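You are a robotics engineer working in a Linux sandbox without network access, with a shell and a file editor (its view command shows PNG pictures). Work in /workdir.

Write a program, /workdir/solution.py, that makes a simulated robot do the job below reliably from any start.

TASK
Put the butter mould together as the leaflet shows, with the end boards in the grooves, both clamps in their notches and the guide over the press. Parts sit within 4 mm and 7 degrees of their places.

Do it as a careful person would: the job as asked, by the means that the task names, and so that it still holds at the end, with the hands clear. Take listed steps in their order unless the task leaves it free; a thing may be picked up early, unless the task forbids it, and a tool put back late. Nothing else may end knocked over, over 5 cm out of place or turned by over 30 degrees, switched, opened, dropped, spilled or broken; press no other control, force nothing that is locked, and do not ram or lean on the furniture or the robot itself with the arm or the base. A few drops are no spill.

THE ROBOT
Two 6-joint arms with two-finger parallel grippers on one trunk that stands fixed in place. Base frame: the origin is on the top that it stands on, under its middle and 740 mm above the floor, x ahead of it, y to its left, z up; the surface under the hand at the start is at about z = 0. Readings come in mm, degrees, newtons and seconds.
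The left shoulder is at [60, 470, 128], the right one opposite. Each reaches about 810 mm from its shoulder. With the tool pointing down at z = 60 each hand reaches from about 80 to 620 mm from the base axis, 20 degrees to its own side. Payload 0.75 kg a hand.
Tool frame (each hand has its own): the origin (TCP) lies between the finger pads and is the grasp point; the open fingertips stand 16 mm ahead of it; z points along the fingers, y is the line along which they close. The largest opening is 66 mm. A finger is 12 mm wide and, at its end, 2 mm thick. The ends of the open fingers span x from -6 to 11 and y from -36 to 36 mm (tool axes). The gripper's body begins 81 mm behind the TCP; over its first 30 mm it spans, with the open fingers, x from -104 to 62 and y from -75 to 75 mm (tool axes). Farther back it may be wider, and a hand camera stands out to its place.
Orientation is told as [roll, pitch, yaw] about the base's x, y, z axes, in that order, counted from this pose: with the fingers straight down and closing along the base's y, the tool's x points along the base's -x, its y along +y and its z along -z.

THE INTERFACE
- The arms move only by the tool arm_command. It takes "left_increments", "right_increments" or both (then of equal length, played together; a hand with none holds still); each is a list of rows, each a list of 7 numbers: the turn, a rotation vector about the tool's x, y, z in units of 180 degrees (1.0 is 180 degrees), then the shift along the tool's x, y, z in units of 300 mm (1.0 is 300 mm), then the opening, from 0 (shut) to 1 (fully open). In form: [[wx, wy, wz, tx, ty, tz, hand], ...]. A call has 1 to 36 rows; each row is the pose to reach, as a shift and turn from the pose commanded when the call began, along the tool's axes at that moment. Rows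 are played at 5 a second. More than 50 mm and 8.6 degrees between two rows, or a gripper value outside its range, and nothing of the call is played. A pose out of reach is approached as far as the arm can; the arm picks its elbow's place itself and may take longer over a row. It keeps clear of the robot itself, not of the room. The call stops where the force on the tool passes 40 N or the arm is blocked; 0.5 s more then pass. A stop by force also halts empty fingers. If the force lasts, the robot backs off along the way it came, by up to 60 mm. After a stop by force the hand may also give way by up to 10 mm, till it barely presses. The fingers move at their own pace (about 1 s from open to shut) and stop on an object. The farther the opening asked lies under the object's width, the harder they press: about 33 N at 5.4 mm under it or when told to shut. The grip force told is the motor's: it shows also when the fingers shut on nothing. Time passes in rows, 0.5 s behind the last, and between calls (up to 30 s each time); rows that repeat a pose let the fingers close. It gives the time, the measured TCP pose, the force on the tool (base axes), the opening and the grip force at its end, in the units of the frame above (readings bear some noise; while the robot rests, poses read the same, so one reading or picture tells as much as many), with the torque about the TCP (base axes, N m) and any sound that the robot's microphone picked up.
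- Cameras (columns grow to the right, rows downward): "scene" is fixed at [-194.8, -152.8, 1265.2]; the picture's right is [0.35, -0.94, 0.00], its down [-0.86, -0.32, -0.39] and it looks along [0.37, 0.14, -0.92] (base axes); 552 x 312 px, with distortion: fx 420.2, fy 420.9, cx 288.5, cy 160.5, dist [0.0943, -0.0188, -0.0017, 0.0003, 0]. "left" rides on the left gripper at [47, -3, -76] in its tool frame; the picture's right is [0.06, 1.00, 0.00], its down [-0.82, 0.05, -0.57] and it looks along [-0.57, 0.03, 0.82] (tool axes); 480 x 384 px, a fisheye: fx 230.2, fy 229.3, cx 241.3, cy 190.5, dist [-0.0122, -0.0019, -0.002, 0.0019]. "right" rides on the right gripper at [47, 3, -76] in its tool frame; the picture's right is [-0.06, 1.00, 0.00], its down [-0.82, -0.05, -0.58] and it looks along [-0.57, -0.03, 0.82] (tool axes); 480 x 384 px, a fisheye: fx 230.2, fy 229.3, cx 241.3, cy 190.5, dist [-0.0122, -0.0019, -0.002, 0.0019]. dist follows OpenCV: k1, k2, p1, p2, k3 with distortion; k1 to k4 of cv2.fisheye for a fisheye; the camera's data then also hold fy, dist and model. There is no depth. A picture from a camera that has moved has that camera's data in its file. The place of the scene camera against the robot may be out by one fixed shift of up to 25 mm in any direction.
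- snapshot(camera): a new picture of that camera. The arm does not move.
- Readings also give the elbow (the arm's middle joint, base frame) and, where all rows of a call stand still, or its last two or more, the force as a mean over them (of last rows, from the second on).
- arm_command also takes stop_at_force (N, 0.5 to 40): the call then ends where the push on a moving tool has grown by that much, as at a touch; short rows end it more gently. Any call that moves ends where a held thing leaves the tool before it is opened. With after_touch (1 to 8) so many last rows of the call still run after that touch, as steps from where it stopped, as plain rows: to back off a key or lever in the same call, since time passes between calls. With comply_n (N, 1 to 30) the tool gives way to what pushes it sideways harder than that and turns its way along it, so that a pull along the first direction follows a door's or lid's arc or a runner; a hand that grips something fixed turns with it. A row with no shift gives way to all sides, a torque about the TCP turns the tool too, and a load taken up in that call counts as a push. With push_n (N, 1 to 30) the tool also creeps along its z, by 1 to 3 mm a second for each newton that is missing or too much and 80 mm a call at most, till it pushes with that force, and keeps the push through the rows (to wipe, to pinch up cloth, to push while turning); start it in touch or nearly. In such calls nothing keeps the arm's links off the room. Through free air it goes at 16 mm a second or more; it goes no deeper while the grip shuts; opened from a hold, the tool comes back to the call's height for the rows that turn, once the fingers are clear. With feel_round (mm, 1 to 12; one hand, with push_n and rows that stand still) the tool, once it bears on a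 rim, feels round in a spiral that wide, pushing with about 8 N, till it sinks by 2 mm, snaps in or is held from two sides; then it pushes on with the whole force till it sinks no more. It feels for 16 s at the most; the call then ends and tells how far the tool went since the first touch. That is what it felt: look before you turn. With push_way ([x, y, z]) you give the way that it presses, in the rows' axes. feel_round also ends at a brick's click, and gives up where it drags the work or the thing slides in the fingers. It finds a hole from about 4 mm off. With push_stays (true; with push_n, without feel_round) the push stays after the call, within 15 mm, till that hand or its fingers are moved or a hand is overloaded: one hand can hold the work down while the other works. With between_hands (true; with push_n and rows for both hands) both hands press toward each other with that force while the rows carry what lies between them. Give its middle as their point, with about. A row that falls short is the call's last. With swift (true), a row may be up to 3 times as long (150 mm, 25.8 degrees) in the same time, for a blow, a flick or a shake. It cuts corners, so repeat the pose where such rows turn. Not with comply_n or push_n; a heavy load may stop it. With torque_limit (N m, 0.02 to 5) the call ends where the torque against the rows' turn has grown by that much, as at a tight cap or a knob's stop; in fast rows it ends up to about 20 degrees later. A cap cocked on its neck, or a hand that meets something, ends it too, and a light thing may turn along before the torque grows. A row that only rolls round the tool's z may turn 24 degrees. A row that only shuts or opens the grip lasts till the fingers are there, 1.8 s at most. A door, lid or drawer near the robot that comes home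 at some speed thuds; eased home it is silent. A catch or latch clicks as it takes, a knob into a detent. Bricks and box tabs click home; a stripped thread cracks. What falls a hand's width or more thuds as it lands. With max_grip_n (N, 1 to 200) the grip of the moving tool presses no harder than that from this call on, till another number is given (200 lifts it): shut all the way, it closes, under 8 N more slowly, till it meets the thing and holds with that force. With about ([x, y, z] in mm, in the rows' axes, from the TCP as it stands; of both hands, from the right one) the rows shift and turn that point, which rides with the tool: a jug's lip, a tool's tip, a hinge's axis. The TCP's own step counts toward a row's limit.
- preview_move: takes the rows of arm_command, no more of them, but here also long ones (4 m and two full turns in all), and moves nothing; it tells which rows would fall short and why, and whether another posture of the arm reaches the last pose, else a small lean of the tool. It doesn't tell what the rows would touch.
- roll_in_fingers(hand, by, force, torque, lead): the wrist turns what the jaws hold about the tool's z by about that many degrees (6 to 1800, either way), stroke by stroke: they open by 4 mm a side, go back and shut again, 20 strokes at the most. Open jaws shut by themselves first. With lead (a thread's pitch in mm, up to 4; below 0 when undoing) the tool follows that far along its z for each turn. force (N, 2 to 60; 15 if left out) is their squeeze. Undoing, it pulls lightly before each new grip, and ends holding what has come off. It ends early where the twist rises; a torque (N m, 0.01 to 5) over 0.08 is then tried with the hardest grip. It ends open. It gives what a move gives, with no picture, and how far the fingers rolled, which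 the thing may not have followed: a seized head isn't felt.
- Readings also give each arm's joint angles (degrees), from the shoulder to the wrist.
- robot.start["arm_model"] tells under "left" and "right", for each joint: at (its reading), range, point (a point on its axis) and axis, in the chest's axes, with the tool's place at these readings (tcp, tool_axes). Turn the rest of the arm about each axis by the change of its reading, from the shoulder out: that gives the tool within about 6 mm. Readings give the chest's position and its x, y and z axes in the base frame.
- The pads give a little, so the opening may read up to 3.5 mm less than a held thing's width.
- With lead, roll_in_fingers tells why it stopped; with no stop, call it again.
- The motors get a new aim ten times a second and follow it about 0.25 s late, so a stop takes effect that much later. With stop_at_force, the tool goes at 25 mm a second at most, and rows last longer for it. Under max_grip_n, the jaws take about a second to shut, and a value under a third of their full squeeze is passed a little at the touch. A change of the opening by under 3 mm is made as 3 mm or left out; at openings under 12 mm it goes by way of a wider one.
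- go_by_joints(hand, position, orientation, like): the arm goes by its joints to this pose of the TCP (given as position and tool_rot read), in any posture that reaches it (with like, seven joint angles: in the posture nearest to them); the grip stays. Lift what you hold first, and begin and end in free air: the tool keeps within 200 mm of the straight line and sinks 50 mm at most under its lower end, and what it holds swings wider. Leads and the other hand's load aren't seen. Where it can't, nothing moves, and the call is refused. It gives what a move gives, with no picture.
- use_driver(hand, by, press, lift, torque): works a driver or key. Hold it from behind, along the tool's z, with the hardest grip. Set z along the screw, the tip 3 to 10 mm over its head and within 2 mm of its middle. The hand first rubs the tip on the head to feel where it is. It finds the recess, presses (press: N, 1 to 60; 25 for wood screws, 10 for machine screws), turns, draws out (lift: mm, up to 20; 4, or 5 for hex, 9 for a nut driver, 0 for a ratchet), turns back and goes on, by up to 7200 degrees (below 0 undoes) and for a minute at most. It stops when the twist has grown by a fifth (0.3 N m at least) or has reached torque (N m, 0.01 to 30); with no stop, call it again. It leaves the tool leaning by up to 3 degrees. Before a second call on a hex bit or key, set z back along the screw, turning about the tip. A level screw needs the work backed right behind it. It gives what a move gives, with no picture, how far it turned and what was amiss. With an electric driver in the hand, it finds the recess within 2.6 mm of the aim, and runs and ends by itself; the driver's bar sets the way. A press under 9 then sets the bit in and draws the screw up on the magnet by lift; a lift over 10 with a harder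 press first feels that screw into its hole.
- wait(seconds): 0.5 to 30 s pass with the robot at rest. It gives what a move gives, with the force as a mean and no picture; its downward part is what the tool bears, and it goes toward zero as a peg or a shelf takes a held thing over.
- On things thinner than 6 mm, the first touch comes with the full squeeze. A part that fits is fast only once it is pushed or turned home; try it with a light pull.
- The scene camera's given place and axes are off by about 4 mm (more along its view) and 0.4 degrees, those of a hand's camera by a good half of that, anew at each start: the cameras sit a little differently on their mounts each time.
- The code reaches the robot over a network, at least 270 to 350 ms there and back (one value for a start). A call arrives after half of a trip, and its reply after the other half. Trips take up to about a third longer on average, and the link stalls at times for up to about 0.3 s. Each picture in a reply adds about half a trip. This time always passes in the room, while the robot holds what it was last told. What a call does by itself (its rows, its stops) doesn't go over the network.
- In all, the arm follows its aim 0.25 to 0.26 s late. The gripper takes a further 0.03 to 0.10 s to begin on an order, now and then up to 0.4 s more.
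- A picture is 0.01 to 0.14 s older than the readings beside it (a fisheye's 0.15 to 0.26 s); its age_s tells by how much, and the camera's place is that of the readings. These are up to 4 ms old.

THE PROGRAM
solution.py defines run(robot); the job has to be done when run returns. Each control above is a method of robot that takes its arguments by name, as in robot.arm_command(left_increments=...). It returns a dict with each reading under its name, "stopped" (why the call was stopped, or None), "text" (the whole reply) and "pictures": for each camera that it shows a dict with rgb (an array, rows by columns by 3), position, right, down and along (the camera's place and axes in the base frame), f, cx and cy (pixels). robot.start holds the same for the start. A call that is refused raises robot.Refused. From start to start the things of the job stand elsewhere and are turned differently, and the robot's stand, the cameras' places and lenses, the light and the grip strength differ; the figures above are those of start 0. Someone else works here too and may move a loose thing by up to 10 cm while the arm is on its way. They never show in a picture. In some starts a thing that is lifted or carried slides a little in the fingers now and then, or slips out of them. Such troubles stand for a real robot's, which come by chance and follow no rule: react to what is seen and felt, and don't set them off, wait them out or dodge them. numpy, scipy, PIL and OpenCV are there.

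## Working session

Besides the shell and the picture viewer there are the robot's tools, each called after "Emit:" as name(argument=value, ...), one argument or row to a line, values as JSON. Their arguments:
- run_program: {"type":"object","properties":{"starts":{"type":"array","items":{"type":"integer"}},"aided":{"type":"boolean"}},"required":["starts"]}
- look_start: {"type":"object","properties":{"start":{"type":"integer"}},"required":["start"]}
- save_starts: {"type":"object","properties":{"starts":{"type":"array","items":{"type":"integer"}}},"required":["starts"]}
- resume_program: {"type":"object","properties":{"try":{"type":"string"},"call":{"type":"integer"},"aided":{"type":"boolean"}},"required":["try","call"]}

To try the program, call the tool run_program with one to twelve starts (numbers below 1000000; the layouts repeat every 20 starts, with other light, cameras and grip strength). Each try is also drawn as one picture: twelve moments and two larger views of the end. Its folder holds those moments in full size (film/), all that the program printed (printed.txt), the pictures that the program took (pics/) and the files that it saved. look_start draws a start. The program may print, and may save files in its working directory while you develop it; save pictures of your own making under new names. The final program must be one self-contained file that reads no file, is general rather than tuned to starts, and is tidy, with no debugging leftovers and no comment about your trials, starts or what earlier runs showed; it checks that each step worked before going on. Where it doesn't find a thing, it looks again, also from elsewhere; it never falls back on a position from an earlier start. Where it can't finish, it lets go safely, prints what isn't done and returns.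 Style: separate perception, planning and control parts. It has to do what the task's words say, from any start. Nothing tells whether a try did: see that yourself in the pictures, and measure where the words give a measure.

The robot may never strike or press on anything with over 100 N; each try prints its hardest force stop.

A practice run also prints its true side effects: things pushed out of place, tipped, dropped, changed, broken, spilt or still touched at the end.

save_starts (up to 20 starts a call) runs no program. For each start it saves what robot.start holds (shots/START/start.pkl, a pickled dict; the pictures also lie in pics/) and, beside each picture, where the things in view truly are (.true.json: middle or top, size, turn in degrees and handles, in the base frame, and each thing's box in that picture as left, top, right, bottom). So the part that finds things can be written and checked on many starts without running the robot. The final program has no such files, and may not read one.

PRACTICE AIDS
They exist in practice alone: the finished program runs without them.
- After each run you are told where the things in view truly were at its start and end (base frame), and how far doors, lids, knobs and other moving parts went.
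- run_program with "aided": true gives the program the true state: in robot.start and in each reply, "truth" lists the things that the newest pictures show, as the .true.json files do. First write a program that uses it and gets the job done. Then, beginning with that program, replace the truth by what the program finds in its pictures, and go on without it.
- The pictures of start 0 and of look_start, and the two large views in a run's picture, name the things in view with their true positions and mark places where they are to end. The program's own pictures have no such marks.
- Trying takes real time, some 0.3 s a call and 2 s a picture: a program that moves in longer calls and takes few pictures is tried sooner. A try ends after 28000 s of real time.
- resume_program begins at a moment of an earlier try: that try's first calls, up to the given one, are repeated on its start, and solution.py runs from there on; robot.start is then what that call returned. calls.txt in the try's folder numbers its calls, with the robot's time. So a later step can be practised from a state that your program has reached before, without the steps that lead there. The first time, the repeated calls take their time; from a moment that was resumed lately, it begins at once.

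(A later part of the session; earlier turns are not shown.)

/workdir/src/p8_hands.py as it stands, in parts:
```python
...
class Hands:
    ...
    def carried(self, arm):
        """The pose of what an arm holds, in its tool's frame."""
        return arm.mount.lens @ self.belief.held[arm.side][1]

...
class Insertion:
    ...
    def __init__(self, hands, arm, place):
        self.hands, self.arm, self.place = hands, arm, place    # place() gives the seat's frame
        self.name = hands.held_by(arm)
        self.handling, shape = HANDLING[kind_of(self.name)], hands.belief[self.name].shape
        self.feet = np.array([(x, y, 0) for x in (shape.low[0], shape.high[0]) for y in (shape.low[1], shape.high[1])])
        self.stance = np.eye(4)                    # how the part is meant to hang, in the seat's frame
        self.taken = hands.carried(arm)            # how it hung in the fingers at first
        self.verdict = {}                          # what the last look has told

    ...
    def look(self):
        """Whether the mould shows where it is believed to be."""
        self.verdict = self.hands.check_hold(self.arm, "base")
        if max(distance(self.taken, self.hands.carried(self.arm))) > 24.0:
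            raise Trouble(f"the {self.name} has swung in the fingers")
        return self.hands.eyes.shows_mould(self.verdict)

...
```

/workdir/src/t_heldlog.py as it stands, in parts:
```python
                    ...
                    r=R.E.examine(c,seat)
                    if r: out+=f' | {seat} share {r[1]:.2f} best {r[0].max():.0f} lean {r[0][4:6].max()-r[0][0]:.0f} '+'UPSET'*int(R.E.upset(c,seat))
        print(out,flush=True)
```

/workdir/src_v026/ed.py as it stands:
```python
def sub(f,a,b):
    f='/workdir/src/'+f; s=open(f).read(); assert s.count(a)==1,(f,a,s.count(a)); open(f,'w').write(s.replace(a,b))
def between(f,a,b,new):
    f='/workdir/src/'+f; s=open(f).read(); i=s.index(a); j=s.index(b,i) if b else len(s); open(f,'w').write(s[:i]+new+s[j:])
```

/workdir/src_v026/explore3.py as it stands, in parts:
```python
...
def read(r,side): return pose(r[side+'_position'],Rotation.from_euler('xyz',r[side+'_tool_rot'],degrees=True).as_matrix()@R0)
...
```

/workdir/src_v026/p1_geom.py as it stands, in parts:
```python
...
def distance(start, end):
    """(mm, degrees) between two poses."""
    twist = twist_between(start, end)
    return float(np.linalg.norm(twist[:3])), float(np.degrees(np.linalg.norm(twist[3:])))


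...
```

```bash
cd /workdir && sed -n '1,/^class Insertion/p' src/p8_hands.py
```

```text
# ======================================================================================
# Control: handling the things, with a look at every step
# ======================================================================================

class Hands:
    """Both arms, guided by their cameras."""

    def __init__(self, robot):
        mounts = {}
        for side in SIDES:
            camera = Camera(side, robot.start["pictures"][side])
            mounts[side] = HandMount(side, find_lens(camera, inverse(read_pose(robot.start, side)) @ camera.told))
        self.belief = Belief({"scene": FixedMount(), **mounts})
        self.eyes = Eyes(robot, self.belief)
        self.arms = {side: Arm(robot, side, mounts[side]) for side in SIDES}
        self.camera = None                         # the picture that a hand has just taken
        self.gripped = {}                          # for each hand: its opening when it last shut on a thing
        self.suspected = set()                     # seats that were reported as upset and have not been put right

    def held_by(self, arm):
        return self.belief.held.get(arm.side, [None])[0]

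    def carried(self, arm):
        """The pose of what an arm holds, in its tool's frame."""
        return arm.mount.lens @ self.belief.held[arm.side][1]

    # ---- getting about

    def go(self, arm, goal):
        """Take an arm to a tool pose, with the other arm out of the way."""
        for other in self.arms.values():
            if other is not arm:
                self.park(other)
        self.cross(arm, goal)

    def cross(self, arm, goal):
        """Take an arm to a tool pose, passing over everything."""
        name, below = self.held_by(arm), FINGERTIP + 4
        if name:
            points = apply(self.carried(arm), self.belief[name].shape.corners)
            below = max(-(points @ tool[2, :3]).min() for tool in (arm.tool, goal))
        others = self.belief.others(*map(self.held_by, self.arms.values()))
        tops = [apply(body.frame, body.shape.corners)[:, 2].max() for body in others]
        near = np.linalg.norm((goal - arm.tool)[:2, 3]) < 20 and distance(arm.tool, goal)[1] < 12
        arm.travel(goal, 0.0 if near else min(max(tops + [115.0]), 215.0) + below + 22, 30.0 if name else 42.0)

    def park(self, arm):
        goal = pose(shoulder(arm.side) + (260, 20 * SIDES[arm.side], 110)) @ DOWN
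        if distance(arm.tool, goal)[0] > 60:
            self.cross(arm, goal)

    # ---- looking

    def look(self, arm, wanted=None):
        """Take a picture with a hand; tells for each thing in view whether it is where it is believed."""
        self.camera = self.eyes.hand_picture(arm.side, arm.told, arm.width)
        return self.eyes.track(self.camera, wanted)

    def inspect(self, spot, range_, wanted=None, arms=None):
        """Look at a spot with an empty hand; None if no hand gets there."""
        view = viewpoint([arm for arm in arms or self.arms.values() if not self.held_by(arm)], spot, range_)
        if view is None:
            return None
        arm, tool = view
        arm.opening = FULL_OPENING
        self.go(arm, tool)
        return self.look(arm, wanted)

    def overview(self):
        """A picture of the scene camera, with the arms out of its way."""
        for arm in self.arms.values():
            self.park(arm)
        self.camera = None
        return self.eyes.scene_picture({side: arm.joints for side, arm in self.arms.items()})

    def views_of_table(self, last=None):
        """Pictures to search for a thing, each with a point to search round: its last place first, then all round."""
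        if last is not None and self.camera is not None:
            yield self.camera, last
        scene = self.overview()
        yield scene, None
        mat = self.belief["mat"].frame if "mat" in self.belief.bodies else shift(*MAT_AREA.mean(0))
        spots = [apply(mat, (x, y, 0)) for y in (-270, 270, 0) for x in (90, -90)]
        spots.sort(key=lambda spot: scene.sample(scene.project(spot)[None, None], scene.usable)[0, 0])
        for spot in ([] if last is None else [last]) + spots:
            if self.inspect(spot, 290.0) is not None:
                yield self.camera, None

    def confirm(self, name):
        """Look from near by at a thing that has been sighted; tells whether it is there."""
        middle = self.belief[name].middle
        verdict = self.inspect(middle, 200.0, name)
        if verdict is None:
            return True
        if not self.eyes.make_sure(self.camera, name, verdict, sure=0.97):
            self.eyes.mistaken.append((name, middle))
            return False
        self.eyes.firm.add(name)
        return True

    def find_again(self, name):
        """Search for a thing till it is seen from near by."""
        belief, eyes = self.belief, self.eyes
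        last = belief[name].middle if name in belief.bodies else eyes.stood.get(name)
        for camera, around in self.views_of_table(last):
            if eyes.find(camera, name, around) and self.confirm(name):
                return
        for along in (0.0, 90.0, -90.0) if name != "base" and "base" in belief.bodies else ():
            if self.inspect(apply(belief["base"].frame, (along, 0, 40)), 230.0) is not None:
                if eyes.find_on_mould(self.camera, name) and (eyes.lies_in_seat(name) or self.confirm(name)):
                    return
        if len(eyes.group(name)) == 1 and name in belief.bodies:
            eyes.lose(name)
        raise Trouble(f"the {name} can't be found")

    # ---- taking

    def approach(self, name, planner):
        """Bring a hand over a thing and see it there. Returns the plan, which is made anew if the thing has moved."""
        for _ in range(5):
            plan, believed = planner(), self.belief[name].frame
            if plan is None:
                raise Trouble(f"there is no way to take the {name}")
            arm = plan.lifting.arm
            arm.opening = FULL_OPENING
            self.go(arm, self.hover(name, plan.lifting))
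            verdict = self.look(arm, name)
            if not self.eyes.make_sure(self.camera, name, verdict):
                self.find_again(self.eyes.group(name)[0])
            elif max(distance(believed, self.belief[name].frame)) < (12.0 if lean(believed) < 15 else 5.0):
                return plan
        raise Trouble(f"the {name} can't be seen well enough")

    def above(self, name, grasp, gap=None):
        """The tool's pose for a grasp, or with the fingertips a gap over the thing."""
        body = self.belief[name]
        tool = body.frame @ grasp.hold
        if gap is None:
            return tool
        rise = apply(body.frame, body.shape.corners)[:, 2].max() + gap - apply(tool, (0, 0, FINGERTIP))[2]
        return grasp.arm.raised(pose(rise * aslant(tool) * (1, 1, 0)) @ tool, rise)

    def hover(self, name, grasp):
        """The tool's pose for a look at a thing before it is taken, with the open fingers clear of its neighbours."""
        tools = [self.above(name, grasp, gap) for gap in range(34, 115, 10)]
        clear = (tool for tool in tools if hand_clearance(self.belief, tool, FULL_OPENING, name, bulk=0.4) > 12.0)
        return next(clear, tools[-1])

    def take(self, name, grasp):
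        """From over a thing: come down round it and shut the fingers on it."""
        arm, believed = grasp.arm, self.belief[name].frame
        arm.set_opening(grasp.opening)
        arm.move(self.above(name, grasp, 12.0))
        if not self.eyes.sees(name, self.look(arm, name)) or max(distance(believed, self.belief[name].frame)) > 12.0:
            raise Trouble(f"the {name} is no longer under the hand")
        way = (self.above(name, grasp) - arm.tool)[:3, 3]
        if grasp.opening - grasp.width < 4.0:
            self.roll_on(arm, self.above(name, grasp))
        else:
            if np.linalg.norm(way - way[2] * aslant(arm.tool)) > 2.0:
                arm.move(self.above(name, grasp, 8.0))
            self.reach(arm, self.above(name, grasp))
        self.grip(name, grasp)

    def reach(self, arm, goal):
        """Move the open fingers exactly to a pose round a thing."""
        for _ in range(4):
            arm.move(goal, 6.0)
            miss = np.abs((inverse(goal) @ arm.tool)[:3, 3])
            if (miss < (2.5, 1.2, 1.5)).all() and distance(goal, arm.tool)[1] < 0.8:
                return
            if arm.load > Arm.BLOCKED:
                break
        if miss.max() > 5.0:
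            raise Trouble(f"the {arm.side} hand's fingers don't get round the part")

    def roll_on(self, arm, goal):
        """Get the fingers round a thing that only just fits: one goes down and draws it, then the other follows."""
        tip = shift(0, FULL_OPENING / 2, FINGERTIP)

        def rolled(outward, back, degrees):
            return goal @ shift(0, outward, -back) @ tip @ turn("x", degrees) @ inverse(tip)

        arm.move(rolled(4.0, 14.0, 11.0))
        self.reach(arm, rolled(4.0, 0.0, 11.0))
        for outward, degrees in ((-2.0, 11.0), (-3.5, 4.0), (-4.0, -1.0)):
            arm.move(rolled(outward, 0.0, degrees), 3.0, touching=True)
            if arm.tool[2, 3] > rolled(outward, 0.0, degrees)[2, 3] + 3.0 and arm.load > 4.5:
                raise Trouble(f"the {arm.side} hand's second finger doesn't get round the part")

    def grip(self, name, grasp):
        """Shut the fingers on the thing between them."""
        arm, tool = grasp.arm, grasp.arm.tool
        self.eyes.unseat(name)
        arm.set_opening(0.0)
        if not max(grasp.width - 5.0, 2.0) < arm.width < grasp.width + 2.5 or arm.width > FULL_OPENING - 0.5:
            raise Trouble(f"the fingers have shut to {arm.width:.0f} mm, not on the {name}")
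        self.eyes.grab(arm.side, name, tool, grasp.hold)
        self.gripped[arm.side] = arm.width

    def lift(self, name, plan):
        """Take a thing, see it hang in the fingers, and hand it over if the plan says so."""
        arm = plan.lifting.arm
        self.take(name, plan.lifting)
        arm.move(arm.raised(arm.tool, LIFT), 6.0)
        self.check_hold(arm)
        if plan.offer is not None:
            self.hand_over(name, plan.lifting, plan.offer, plan.putting)

    def still_holds(self, arm):
        return arm.width > max(self.gripped[arm.side] - 5.0, 0.4 * self.gripped[arm.side])

    def check_hold(self, arm, wanted=None):
        """Look how a thing hangs in the fingers, and where a wanted thing is."""
        if not self.still_holds(arm):
            raise Trouble(f"the {self.held_by(arm)} has slipped out")
        return self.look(arm, wanted)

    # ---- letting go

    def let_go(self, arm, room=11.0):
        """Open the fingers by so much and draw them up off whatever is between them."""
        arm.relax()
        if self.held_by(arm):
            self.eyes.release(arm.side, arm.tool)
        arm.set_opening(min(max(arm.width + room, arm.opening), FULL_OPENING))
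        arm.move(arm.raised(arm.tool, 48.0), 7.0)
        arm.opening = FULL_OPENING

    def put_down(self, arm, keep_clear=()):
        """Set what an arm holds down on a free place of the mat."""
        name = self.held_by(arm)
        self.belief[name].frame = arm.tool @ self.carried(arm)
        frame = free_place(self.belief, arm, name, inverse(self.carried(arm)), keep_clear)
        if frame is None:
            raise Trouble(f"there is no free place for the {name}")
        self.go(arm, arm.raised(frame @ inverse(self.carried(arm)), LIFT + 10))
        for height in (HOVER, 7.0):
            self.check_hold(arm)
            arm.move(shift(z=height) @ frame @ inverse(self.carried(arm)), 4.0)
        arm.move(shift(z=-3.0) @ frame @ inverse(self.carried(arm)), 2.0, touching=True)
        self.let_go(arm, min(HANDLING[kind_of(name)].release, 3 * arm.width))
        self.look(arm, name)

    def shift_base(self, plan):
        """From over the base: pinch its rim and carry it, just off the mat, to a new place."""
        arm, goal = plan.lifting.arm, plan.goal
        self.take("base", plan.lifting)
        start, hold = self.belief["base"].frame, inverse(self.carried(arm))
        level = shift(*start[:2, 3], MAT_TOP) @ turn("z", heading(start))
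        for frame in [level, level, *between(level, goal, int(np.dot(distance(level, goal), (1.0, 1.5)) / 40) + 1)]:
            tool = shift(z=14.0) @ frame @ hold
            arm.move(tool, 5.0, touching=frame is not level)
            if distance(arm.tool, tool)[0] > 18.0:
                break
        frame = arm.tool @ inverse(hold)
        level = shift(*frame[:2, 3], MAT_TOP) @ turn("z", heading(frame))
        arm.move(shift(z=-3.0) @ level @ hold, 3.0, touching=True)
        self.let_go(arm, 9.0)
        self.belief.put("base", level, spread((3.0, 3.0, 0.7), (0.5, 0.5, 3.0)))

    def slide(self, name, plan):
        """From over a lying board: set the fingertips down behind it, push it along, and see where it has got to."""
        arm, start, body = plan.lifting.arm, self.above(name, plan.lifting), self.belief[name]
        way = (apply(plan.goal, body.shape.middle) - body.middle) * (1, 1, 0)
        arm.set_opening(plan.lifting.opening)
        arm.move(shift(z=20.0) @ start)
        self.reach(arm, start)
        for end in between(start, pose(way + 10.0 * unit(way)) @ start, int(np.linalg.norm(way) / 12) + 2):
            arm.move(end, 4.0)
            if distance(arm.tool, end)[0] > 8.0:
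                break
        arm.move(pose(-6.0 * unit(way)) @ arm.tool, 4.0)
        arm.move(arm.raised(arm.tool, 90.0))
        self.belief.put(name, plan.goal, spread(8.0, 10.0))
        self.eyes.firm.discard(name)
        self.look(arm)
        self.find_again(name)

    def straighten(self, name, grasp, upright):
        """Stand a leaning side up in its slot, by shutting the fingers round it."""
        arm, tool = grasp.arm, upright @ grasp.hold
        astride = pose(0.4 * (self.belief[name].middle - apply(upright, SHAPES["side"].middle)) * (1, 1, 0)) @ tool
        arm.opening = FULL_OPENING
        self.go(arm, arm.raised(astride, 55.0))
        arm.move(shift(z=10.0) @ astride, 5.0)
        arm.move(shift(z=10.0) @ tool, 2.0)
        arm.set_opening(grasp.width + 3.0)
        self.let_go(arm, HANDLING["side"].release)
        self.belief.attach(name, upright, "base", spread(0.8, (3.0, 0.3, 0.4), upright))

    def hand_over(self, name, giving, offer, taking):
        """Offer a held thing in a frame and take it with the other hand."""
        giver, taker = giving.arm, taking.arm
        self.go(giver, offer @ inverse(self.carried(giver)))
        self.check_hold(giver)
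        taker.opening = taking.opening
        self.cross(taker, self.belief[name].frame @ taking.hold @ shift(z=-70.0))
        self.look(taker)
        taker.move(self.belief[name].frame @ taking.hold @ shift(z=-30.0))
        self.check_hold(giver)
        self.look(taker)
        self.reach(taker, self.above(name, taking))
        self.grip(name, taking)
        del self.belief.held[giver.side]
        giver.set_opening(min(giving.opening, giving.width + 20.0))
        giver.move(giver.tool @ shift(z=-60.0))
        giver.opening = FULL_OPENING
        self.park(giver)
        self.belief.loosen([name], spread(2.0, 2.0))
        self.check_hold(taker)


class Insertion:
```

```bash
cd /workdir && export OMP_NUM_THREADS=1 && sed -i "s/+'UPSET'\*int(R.E.upset(c,seat))/+f' any {r[0].max()-r[0][0]:.0f} '+'UPSET'*int(R.E.amiss(seat,*r))/" src/t_heldlog.py && (python3 src/t_heldlog.py 0 > /tmp/h0.txt 2>&1 & python3 src/t_heldlog.py 1 > /tmp/h1.txt 2>&1; wait); cat /tmp/h0.txt /tmp/h1.txt | grep -i "side .y" | cut -c1-220
```

```text
019_start100 v64 [pass_gate] clamp 1 q0.67 moved [0.  0.1] 1s | side +y share 0.57 best -1 lean -6  any 1 
019_start102 v27 [take] end 1 q0.88 moved [0.1 0.1] 1s | side +y share 0.69 best -0 lean -2  any 4 
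019_start102 v28 [sink] end 1 q0.84 moved [0.2 0.2] 1s | side +y share 0.63 best -1 lean -3  any 3 
019_start102 v29 [pass_gate] end 1 q0.88 moved [0.1 0.1] 1s | side +y share 0.57 best -3 lean -1  any 0 
019_start102 v30 [pass_gate] end 1 q0.85 moved [0.1 0. ] 1s | side +y share 0.78 best -0 lean -1  any 2 
019_start104 v34 [pass_gate] end 1 q0.96 moved [0.8 0.5] 1s | side +y share 0.80 best -8 lean 9  any 21 UPSET
019_start110 v27 [pass_gate] end 1 q0.86 moved [0.1 0.1] 1s | side +y share 0.72 best -3 lean -2  any 0 
019_start110 v52 [pass_gate] clamp 1 q0.88 moved [0.1 0.1] 1s | side +y share 0.65 best -6 lean -3  any 0 
019_start110 v53 [pass_gate] clamp 1 q0.90 moved [0. 0.] 1s | side +y share 0.85 best -3 lean -1  any 4 
019_start110 v54 [pass_gate] clamp 1 q0.89 moved [0.1 0.1] 1s | side +y share 0.62 best -7 lean -2  any 0 
019_start110 v55 [sink] clamp 1 q0.91 moved [0. 0.] 1s | side +y share 0.67 best -7 lean -7  any 0 
020_start112 v63 [pass_gate] end 2 q0.90 moved [0.1 0.1] 1s | side +y share 0.70 best -10 lean -11  any 0 
020_start112 v118 [sink] clamp 1 q0.84 moved [0.2 0.4] 1s | side +y share 0.63 best -5 lean -8  any 0  | side -y share 0.73 best -1 lean -0  any 4 
020_start120 v76 [pass_gate] clamp 2 q0.75 moved [0.1 0.2] 1s | side -y share 0.52 best -1 lean -0  any 3 
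020_start120 v77 [pass_gate] clamp 2 q0.74 moved [0. 0.] 1s | side -y share 0.53 best -1 lean -2  any 2 
021_start132 v56 [pass_gate] clamp 1 q0.90 moved [0.2 0.2] 1s | side -y share 0.67 best -1 lean -5  any 1 
021_start132 v57 [sink] clamp 1 q0.86 moved [0.2 0. ] 1s | side -y share 0.77 best -1 lean 0  any 3  | side +y share 0.77 best -1 lean -13  any 0 
021_start140 v36 [pass_gate] end 1 q0.92 moved [0.1 0. ] 1s | side -y share 0.96 best -2 lean -4  any 0 
021_start140 v37 [pass_gate] end 1 q0.94 moved [0.3 0. ] 1s | side -y share 0.91 best 0 lean -2  any 1 
021_start140 v66 [sink] clamp 2 q0.78 moved [0.1 0. ] 1s | side -y share 0.63 best -0 lean -3  any 1 
021_start140 v67 [pass_gate] clamp 2 q0.80 moved [0.1 0.1] 1s | side -y share 0.65 best -1 lean -5  any 1 
021_start140 v68 [pass_gate] clamp 2 q0.81 moved [0. 0.] 1s | side -y share 0.52 best -0 lean -3  any 1 
021_start142 v68 [sink] clamp 2 q0.86 moved [0.8 0.6] 1s | side +y share 0.71 best -11 lean -9  any 0 
021_start142 v187 [take] clamp 2 q0.98 moved [0.2 0.2] 1s | side +y share 0.68 best -4 lean -3  any 5 
021_start142 v188 [take] clamp 2 q0.97 moved [0. 0.] 1s | side +y share 0.69 best -3 lean -6  any 0 
021_start142 v189 [sink] clamp 2 q0.95 moved [0. 0.] 1s | side +y share 0.74 best 3 lean -1  any 13 UPSET
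021_start142 v193 [sink] clamp 2 q0.89 moved [0.1 0.2] 2s | side +y share 0.70 best -2 lean -3  any 3 
023_start133 v43 [pass_gate] end 2 q0.92 moved [0.1 0.1] 1s | side -y share 0.80 best -0 lean -5  any 1 
023_start133 v67 [pass_gate] clamp 2 q0.87 moved [0.4 0.1] 1s | side +y share 0.86 best 3 lean -7  any 7 
024_start124 v30 [pass_gate] end 1 q0.86 moved [0.1 0. ] 1s | side -y share 0.68 best -3 lean -2  any 0 
024_start124 v41 [pass_gate] end 2 q0.85 moved [0.1 0. ] 1s | side -y share 0.58 best -1 lean 1  any 2 
024_start131 v38 [pass_gate] end 1 q0.93 moved [0.2 0.1] 1s | side -y share 0.96 best 0 lean -1  any 1 
024_start138 v43 [take] end 2 q0.89 moved [0.1 0.1] 1s | side +y share 0.52 best -12 lean 7  any 7 
024_start138 v44 [take] end 2 q0.96 moved [0.3 0.1] 1s | side +y share 0.47 best -11 lean 9  any 9 
024_start138 v45 [take] end 2 q0.92 moved [0.1 0.1] 1s | side +y share 0.47 best -15 lean 18  any 18 UPSET
024_start138 v46 [sink] end 2 q0.93 moved [0.  0.1] 1s | side +y share 0.45 best -14 lean 10  any 10 
024_start138 v47 [pass_gate] end 2 q0.93 moved [0. 0.] 1s | side +y share 0.91 best 5 lean 26  any 26 UPSET
024_start138 v48 [pass_gate] end 2 q0.93 moved [0.3 0.2] 1s | side +y share 0.91 best 6 lean 25  any 25 UPSET
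024_start138 v49 [pass_gate] end 2 q0.88 moved [0. 0.] 1s | side +y share 0.93 best 6 lean 31  any 31 UPSET
024_start138 v50 [pass_gate] end 2 q0.92 moved [0.2 0.2] 1s | side +y share 0.93 best 7 lean 27  any 27 UPSET
019_start101 v70 [pass_gate] clamp 2 q0.93 moved [1.5 2.9] 1s | side -y share 0.75 best -1 lean 0  any 7  | side +y share 0.63 best -3 lean 2  any 3 
019_start103 v56 [sink] clamp 1 q0.79 moved [0.1 0.1] 1s | side -y share 0.72 best -1 lean -1  any 3  | side +y share 0.75 best -3 lean -12  any 0 
019_start103 v70 [sink] clamp 2 q0.86 moved [0.3 0.4] 1s | side +y share 0.68 best -6 lean -5  any 0 
019_start107 v62 [take] clamp 2 q0.94 moved [0.2 0.2] 1s | side +y share 0.78 best -3 lean -3  any 2 
019_start107 v64 [take] clamp 2 q0.96 moved [0. 0.] 1s | side +y share 0.74 best -2 lean -6  any 3 
019_start107 v66 [pass_gate] clamp 2 q0.96 moved [0.1 0.1] 1s | side +y share 0.73 best -4 lean 0  any 1 
019_start107 v67 [pass_gate] clamp 2 q0.96 moved [0.  0.1] 1s | side +y share 0.76 best -3 lean -2  any 2 
019_start109 v56 [take] clamp 2 q0.96 moved [0.5 0.2] 1s | side -y share 0.44 best 0 lean -3  any 1 
019_start109 v61 [pass_gate] clamp 2 q0.86 moved [0.2 0.3] 1s | side -y share 0.60 best -0 lean -2  any 2 
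019_start111 v66 [take] clamp 2 q0.95 moved [0.1 0. ] 1s | side +y share 0.53 best -1 lean -8  any 0 
019_start111 v67 [take] clamp 2 q0.92 moved [0. 0.] 1s | side +y share 0.61 best -0 lean -2  any 1 
019_start111 v68 [take] clamp 2 q0.92 moved [0. 0.] 1s | side +y share 0.66 best -0 lean -3  any 1 
019_start111 v70 [pass_gate] clamp 2 q0.89 moved [0.3 0.2] 1s | side +y share 0.71 best -0 lean -2  any 1 
019_start111 v71 [pass_gate] clamp 2 q0.89 moved [0.1 0.1] 1s | side +y share 0.53 best -1 lean -3  any 0 
020_start113 v76 [take] clamp 1 q0.90 moved [0.1 0. ] 1s | side -y share 0.65 best -1 lean 2  any 2 
020_start113 v90 [pass_gate] clamp 2 q0.96 moved [0.6 0.4] 1s | side +y share 0.71 best -7 lean -2  any 0 
020_start113 v93 [sink] clamp 2 q0.92 moved [0.2 0.2] 1s | side +y share 0.71 best -5 lean -2  any 3 
020_start115 v76 [pass_gate] clamp 2 q0.75 moved [0.2 0.2] 1s | side +y share 0.65 best -0 lean -2  any 1 
020_start119 v46 [sink] end 2 q0.81 moved [7.3 9.6] 2s | side +y share 0.97 best 13 lean -7  any 30 UPSET
020_start119 v86 [sink] end 2 q0.64 moved [5.6 4.5] 2s | side +y share 0.85 best 5 lean -1  any 14 UPSET
020_start119 v92 [sink False] end 2 q0.85 moved [0.5 0.8] 2s | side +y share 0.75 best 8 lean 2  any 18 UPSET
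020_start119 v95 [sink False] end 2 q0.84 moved [0.1 0. ] 2s | side +y share 0.77 best 6 lean 0  any 16 UPSET
020_start119 v103 [sink False] end 2 q0.85 moved [0.2 0.2] 1s | side +y share 0.81 best 10 lean 0  any 20 UPSET
020_start119 v135 [sink False] end 2 q0.85 moved [0.1 0.2] 1s | side +y share 0.78 best 8 lean 3  any 22 UPSET
020_start119 v164 [sink False] end 2 q0.87 moved [0.1 0.3] 1s | side +y share 0.79 best 10 lean 5  any 33 UPSET
020_start119 v170 [sink False] end 2 q0.85 moved [0.6 0.4] 1s | side +y share 0.80 best 8 lean 4  any 32 UPSET
020_start121 v87 [sink] clamp 2 q0.86 moved [0.1 0. ] 1s | side +y share 0.77 best -0 lean -4  any 6 
020_start121 v90 [sink] clamp 2 q0.81 moved [0.5 0.3] 1s | side -y share 0.55 best -1 lean -4  any 1  | side +y share 0.73 best -6 lean -6  any 0 
020_start123 v68 [pass_gate] end 2 q0.88 moved [0.1 0.1] 1s | side -y share 0.56 best -1 lean 1  any 1 
021_start133 v55 [sink] clamp 1 q0.88 moved [0.2 0.1] 1s | side -y share 0.81 best -1 lean -1  any 3  | side +y share 0.74 best 1 lean -10  any 2 
021_start135 v60 [sink] clamp 2 q0.79 moved [0.2 0.3] 1s | side +y share 0.52 best -0 lean -3  any 2 
021_start139 v49 [pass_gate] end 2 q0.91 moved [0.1 0. ] 1s | side +y share 0.64 best -10 lean -9  any 0 
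021_start139 v74 [pass_gate] clamp 2 q0.92 moved [0.1 0.1] 2s | side +y share 0.70 best -4 lean -5  any 0 
021_start139 v75 [sink] clamp 2 q0.88 moved [0.1 0.1] 1s | side +y share 0.74 best -7 lean -4  any 0 
021_start141 v21 [take] end 1 q0.56 moved [0.5 0.3] 1s | side +y share 0.58 best -13 lean -3  any 3 
021_start141 v22 [take] end 1 q0.56 moved [0.3 0.2] 1s | side +y share 0.59 best -13 lean -7  any 1 
021_start141 v23 [sink] end 1 q0.48 moved [0. 0.] 1s | side +y share 0.51 best -17 lean -1  any 2 
021_start141 v24 [pass_gate] end 1 q0.65 moved [0.3 0.5] 2s | side +y share 0.56 best -16 lean -4  any 1 
021_start141 v25 [pass_gate] end 1 q0.62 moved [0.4 0.1] 1s | side +y share 0.58 best -14 lean -5  any 3 
021_start141 v26 [pass_gate] end 1 q0.72 moved [0.4 0.2] 1s | side +y share 0.61 best -14 lean -8  any 2 
021_start141 v35 [take] end 2 q0.67 moved [0.4 0.3] 2s | side +y share 0.57 best -12 lean -0  any 0 
021_start141 v36 [take] end 2 q0.68 moved [0.3 0.2] 2s | side +y share 0.58 best -12 lean -1  any 0 
021_start141 v37 [sink] end 2 q0.66 moved [0.5 0.3] 2s | side +y share 0.52 best -14 lean -6  any 0 
021_start141 v51 [pass_gate] clamp 1 q0.95 moved [0.2 0.1] 3s | side +y share 0.49 best -12 lean -9  any 2 
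021_start143 v63 [sink] clamp 2 q0.80 moved [0.1 0.1] 1s | side -y share 0.68 best -1 lean -2  any 2 
023_start124 v35 [pass_gate] end 1 q0.86 moved [0. 0.] 1s | side -y share 0.76 best -4 lean -4  any 0 
023_start124 v36 [pass_gate] end 1 q0.85 moved [0.1 0. ] 1s | side -y share 0.82 best -3 lean -3  any 0 
023_start124 v37 [pass_gate] end 1 q0.89 moved [0.3 0.2] 1s | side -y share 0.79 best 0 lean -2  any 1 
023_start124 v71 [pass_gate] clamp 2 q0.57 moved [0.8 1. ] 1s | side -y share 0.48 best -1 lean -4  any 1 
023_start124 v72 [pass_gate] clamp 2 q0.59 moved [0.1 0.2] 1s | side -y share 0.46 best -1 lean -3  any 1 
023_start132 v93 [sink] clamp 1 q0.84 moved [0.3 0.1] 1s | side +y share 0.79 best -3 lean -8  any 0 
024_start122 v24 [take] end 1 q0.83 moved [0.1 0.2] 1s | side +y share 0.75 best -5 lean -4  any 0 
024_start122 v25 [take] end 1 q0.84 moved [0.1 0. ] 1s | side +y share 0.65 best -5 lean -2  any 0 
024_start122 v26 [sink] end 1 q0.85 moved [0.2 0.1] 1s | side +y share 0.63 best -5 lean -1  any 0 
024_start122 v27 [pass_gate] end 1 q0.87 moved [0. 0.] 0s | side +y share 0.64 best -3 lean -2  any 0 
024_start122 v28 [pass_gate] end 1 q0.86 moved [0. 0.] 1s | side +y share 0.79 best -0 lean -2  any 2 
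024_start122 v74 [take] clamp 2 q0.84 moved [0.4 0.5] 1s | side +y share 0.69 best 1 lean -0  any 10 
024_start122 v75 [take] clamp 2 q0.82 moved [0.1 0.1] 1s | side +y share 0.57 best -5 lean -4  any 0 
024_start122 v76 [sink] clamp 2 q0.82 moved [0.2 0.2] 1s | side +y share 0.54 best -8 lean -2  any 0 
024_start122 v77 [pass_gate] clamp 2 q0.81 moved [0.  0.1] 1s | side +y share 0.63 best -8 lean -1  any 0 
024_start122 v79 [pass_gate] clamp 2 q0.80 moved [0.1 0.1] 1s | side +y share 0.59 best -8 lean -3  any 0 
024_start122 v80 [sink] clamp 2 q0.82 moved [3.8 0.4] 1s | side +y share 0.70 best -4 lean -2  any 1 
024_start125 v93 [pass_gate] clamp 1 q0.56 moved [1.2 3.6] 1s | side -y share 0.67 best -0 lean 3  any 12 
024_start125 v94 [pass_gate] clamp 1 q0.50 moved [0. 0.] 1s | side -y share 0.70 best -0 lean -4  any 3 
024_start125 v95 [pass_gate] clamp 1 q0.60 moved [ 7.3 16.6] 1s | side -y share 0.65 best -3 lean -2  any 2 
024_start125 v96 [sink False] clamp 1 q0.40 moved [0. 0.] 1s | side -y share 0.83 best -0 lean -1  any 3 
024_start125 v114 [sink False] clamp 1 q0.76 moved [ 6.1 10.8] 1s | side +y share 0.74 best -4 lean 3  any 7 
024_start128 v36 [take] end 1 q0.93 moved [0.3 0.1] 1s | side +y share 0.68 best -3 lean 28  any 28 UPSET
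024_start128 v37 [take] end 1 q0.93 moved [0.  0.1] 1s | side +y share 0.62 best -4 lean 12  any 12 
024_start128 v38 [sink] end 1 q0.91 moved [0.2 0.1] 1s | side +y share 0.47 best -3 lean 6  any 7 
024_start128 v39 [pass_gate] end 1 q0.85 moved [0.1 0.1] 1s | side +y share 0.55 best -2 lean 6  any 6 
024_start128 v40 [pass_gate] end 1 q0.84 moved [0.1 0.1] 1s | side +y share 0.59 best -1 lean 4  any 4 
024_start128 v41 [pass_gate] end 1 q0.83 moved [0.2 0.1] 1s | side +y share 0.76 best -1 lean 4  any 4 
024_start136 v129 [take] clamp 2 q0.95 moved [0.1 0.1] 1s | side -y share 0.60 best -2 lean -3  any 0 
024_start136 v133 [sink] clamp 2 q0.90 moved [0.1 0.2] 1s | side +y share 0.77 best -2 lean -5  any 3 
```

```bash
cd /workdir && export OMP_NUM_THREADS=1 && cat > /tmp/e2.py <<'EOF'
exec(open('src/ed.py').read())
sub('p8_hands.py','''        self.suspected = set() ''','''        self.taken = {}                            # for each hand: how that thing then lay in its fingers
        self.suspected = set() ''')
sub('p8_hands.py','''        self.gripped[arm.side] = arm.width
''','''        self.gripped[arm.side], self.taken[arm.side] = arm.width, self.carried(arm)
''')
sub('p8_hands.py','''        self.taken = hands.carried(arm)            # how it hung in the fingers at first
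''','')
sub('p8_hands.py','''distance(self.taken, self.hands.carried(self.arm))''','''distance(self.hands.taken[self.arm.side], self.hands.carried(self.arm))''')
EOF
python3 /tmp/e2.py; sed -n '/def grab/,/def seat/p' src/p5_eyes.py; sed -n '/^def free_place/,/^def [a-z_]*(/p' src/p6*.py | head -70; awk 'length>120{print FILENAME": "FNR}' src/p*.py; cat build.sh
```

```text
    def grab(self, side, name, tool, hold):
        """The fingers have shut on a thing, drawing it to their middle."""
        belief = self.belief
        grip = inverse(tool) @ belief[name].frame
        belief.held[side] = (name, inverse(belief.mounts[side].lens) @ shift(y=-(grip @ hold)[1, 3]) @ grip)
        roll = 1.5 if kind_of(name) in ("press", "guide") else 0.4
        belief.put(name, belief[name].frame, spread((1.0, 0.8, 1.0), (roll, 1.0, 0.8), tool))
        self.mistaken = []

    def release(self, side, tool):
        """The fingers have let go of their thing, which stays about where it was."""
        belief = self.belief
        name, grip = belief.held.pop(side)
        belief.put(name, tool @ belief.mounts[side].lens @ grip, spread(2.0, 2.0))
        self.firm.discard(name)

    def lose(self, name):
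        """A thing has slipped out of the fingers or left its seat, and may be anywhere."""
        self.belief.held = {side: held for side, held in self.belief.held.items() if held[0] != name}
        self.firm.discard(name)
        self._note_standing(name)
        del self.belief.bodies[name]

    def seat(self, name, seat, frame):
src/plot.py: 7
src/plot.py: 8
#!/bin/bash
cd /workdir
python3 - <<'PY'
import glob,re
s="\n\n\n".join(open(f).read().strip("\n") for f in sorted(glob.glob("src/p[0-9]_*.py")))+"\n"
open("solution.py","w").write(re.sub(r"\n{4,}","\n\n\n",s))
PY
[ "$1" = final ] || cat src/wrap.py >> solution.py
[ "$1" = drop ] && { cat src/x_drop.py >> solution.py; echo "_SEED = ${2:-0}" >> solution.py; }
python3 -c "import ast;ast.parse(open('solution.py').read())"; wc -l solution.py
```

```bash
cd /workdir && grep -n "^def free_place" -A48 src/p*.py | cut -d- -f3- | cut -c1-125; ./build.sh
```

```text
src/p7_plan.py:287:def free_place(belief, arm, name, hold, keep_clear=()):
    """The nearest roomy place, on the mat or else beside it, where an arm can set down what it holds; or None."""
    body, mat = belief[name], belief["mat"].frame
    rests = [rest @ half for rest in resting_poses(body.kind) for half in half_turns(body.kind)]
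    rest = min(rests, key=lambda rest: lean(rest @ hold @ DOWN) + lean(rest) / 3)
    taken = [Body("base", frame) for frame in (belief["base"].frame, *keep_clear)]

    def suits(frame, floor, margin):
        beyond = (np.abs(apply(inverse(mat) @ frame, body.shape.corners)[:, :2]) - MAT_HALF).max(1)
        if beyond.max() > -5.0 if floor else beyond.min() < margin:
            return False
        points = apply(frame, body.shape.skin) * (1, 1, 0) + (0, 0, MAT_TOP + 8)
        return (min(other.shape.gap(apply(inverse(other.frame), points), 60.0) for other in taken) >= 1.5 * margin
                and clearance(belief, points + (0, 0, 12), name, "mat") >= margin
                and rack_clearance(belief, points) >= margin
                and strain(arm, [shift(z=up) @ frame @ hold for up in (0, 50)]) < 6.0
                and hand_clearance(belief, frame @ hold, arm.width + 24, name, "mat", bulk=0.3) >= margin / 2)

    for floor, ys in ((MAT_TOP, range(-250, 251, 20)), (0.0, (-370, -330, 330, 370))):
        places = [mat @ shift(x, y, floor) @ turn("z", yaw) @ rest
                  for x in range(-130, 131, 20) for y in ys for yaw in range(0, 360, 30)]
        places.sort(key=lambda frame: np.dot(distance(body.frame, frame), (1.0, 0.6)))
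        for margin, frame in itertools.product((30.0, 20.0, 10.0), places):
            if suits(frame, floor, margin):
                return frame
    return None


def slope(body):
    """For a board: the angle between its faces and the table; zero when it lies flat."""
    return math.degrees(math.acos(min(abs(body.frame[2, 1]), 1.0)))


def plan_slide(belief, arms, name):
    """The shortest push of two fingertips that brings a lying board to where it can be lifted; or None."""
    body, mat = belief[name], inverse(belief["mat"].frame)
    start, skin, up = body.frame, apply(body.frame, body.shape.skin), body.frame[:3, 1] * np.sign(body.frame[2, 1])
    flat = nudged(start, np.append(np.zeros(3), math.radians(slope(body)) * unit(np.cross(up, (0, 0, 1)))), body.middle)
    least = min(clearance(belief, skin, name), 0.0) - 2.0
    for margin, length, angle in itertools.product((24.0, 12.0, 4.0), (30, 55, 80, 110, 140), range(0, 360, 10)):
        way = apply(turn("z", angle), (length, 0, 0))
        points = (apply(flat, body.shape.skin) + way) * (1, 1, 0) + (0, 0, MAT_TOP + 8)
        beyond = (np.abs(apply(mat, points)[:, :2]) - MAT_HALF).max(1)
        if ((beyond.max() > -3.0 and beyond.min() < margin)
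                or min(clearance(belief, points + (0, 0, 12), name, "mat"), rack_clearance(belief, points)) < margin
                or min(clearance(belief, skin + share * way, name) for share in np.linspace(0.1, 1, 10)) < least):
            continue
        goal = pose(way + (0, 0, MAT_TOP * (beyond.max() < 0) + body.shape.high[1] - body.middle[2])) @ flat
        grasp, body.frame = pushing_grasp(belief, arms, name, way), goal
2893 solution.py
```

Emit:
run_program(
  starts=[182],
)

```text
start 182: the program ran to its end; ended at 711 s after 317 calls; force stops 0; side effects: none; picture: runs/028_start182/film.png
truly, at the start (base frame, mm): butter mould base middle [218.0, 3.0, 23.0], turned 35.0 degrees; long mould side middle [268.0, 161.0, 48.0], turned 174.0 degrees; mould end board middle [189.0, -167.0, 44.0], turned -96.0 degrees; mould clamp middle [289.0, -314.0, 19.0], turned 112.0 degrees; long mould side middle [275.0, 236.0, 48.0], turned -6.0 degrees; mould end board middle [183.0, -232.0, 44.0], turned -96.0 degrees; mould clamp middle [387.0, -306.0, 25.0], turned -13.0 degrees; butter press middle [416.0, 147.0, 61.0], turned 91.0 degrees; press guide middle [409.0, -15.0, 25.0], turned 167.0 degrees; butter mould board middle [306.0, -8.0, 12.0], turned -96.0 degrees; butter mould leaflet middle [648.0, -110.0, 133.0], turned -85.0 degrees
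truly, at the end (base frame, mm): butter mould base middle [239.0, 2.0, 23.0], turned 35.0 degrees; long mould side middle [214.0, 37.0, 63.0], turned -146.0 degrees; mould end board middle [189.0, -33.0, 68.0], turned 35.0 degrees; mould clamp middle [175.0, -41.0, 91.0], turned -146.0 degrees; long mould side middle [262.0, -33.0, 63.0], turned 34.0 degrees; mould end board middle [288.0, 36.0, 68.0], turned -146.0 degrees; mould clamp middle [302.0, 45.0, 91.0], turned -146.0 degrees; butter press middle [238.0, 2.0, 85.0], turned 34.0 degrees; press guide middle [239.0, 2.0, 102.0], turned -146.0 degrees
The mould is put together.
```

```bash
cd /workdir; cat runs/028_start182/printed.txt | head; grep -n "^== \|Setback\|Trouble" runs/028_start182/trace.txt | cut -c1-150 | head -80; cat src/slips.py | head -30
```

```text
The mould is put together.
3:== find base scene #4 True 1s q0.99 [-87.9   2.6  22.2] lean 2 
4:== find clamp 1 scene #4 True 2s q0.87 [  14.3 -307.    18.8] lean 0 
5:== find clamp 2 scene #4 True 2s q0.88 [ 111.8 -288.7   23.9] lean 7 
6:== find press scene #4 True 3s q0.86 [ 96.5 167.3  61.1] lean 0 
7:== find guide scene #4 True 4s q0.87 [103.4   4.1  24.6] lean 0 
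13:== move_base []
16:== shift_base []
17:== take ['base']
31:== fit_part ['side']
34:== take ['side 1']
69:== fit_part ['side']
72:== take ['side 2']
110:== fit_part ['end']
114:== take ['end 1']
156:== fit_part ['end']
160:== take ['end 2']
197:== fit_part ['clamp']
200:== take ['clamp 1']
246:== fit_part ['clamp']
249:== take ['clamp 2']
297:== fit_part ['press']
301:== take ['press']
345:== fit_part ['guide']
349:== take ['guide']
import sys,re,glob
for f in sorted(sum([glob.glob(f'/workdir/runs/{a}*/*[de].txt') for a in sys.argv[1:]],[])):
    out=[];last=None;held=0;t0=None;n=0
    for l in open(f):
        m=re.search(r' t(\d+) .*\|(\w+ ?\d?) <[^|]*hold \[(.*?)\] \[(.*?)\]',l)
        if 'opening 0 ->' in l and last is None: n+=1
        if re.search(r'opening [1-9]',l): last=None
        if 'left the tool' in l and l.startswith('Setback'): out.append(f'OUT({last and last[1]} after t{last and last[0]})'); last=None
        if m:
            t,name=int(m[1]),m[2]; p=[float(x) for x in m[3].split()]; r=[float(x) for x in m[4].split()]
            if last and last[1]==name:
                held+=t-last[0]
                if abs(p[2]-last[2][2])>2.5 or abs(r[1]-last[3][1])>3.2: out.append(f't{t} {name} dz{p[2]-last[2][2]:.0f} dx{p[0]-last[2][0]:.0f} dp{r[1]-last[3][1]:.0f}')
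            last=(t,name,p,r)
    print(f.split('/')[-2],'grips',n,'held',held,out)
```

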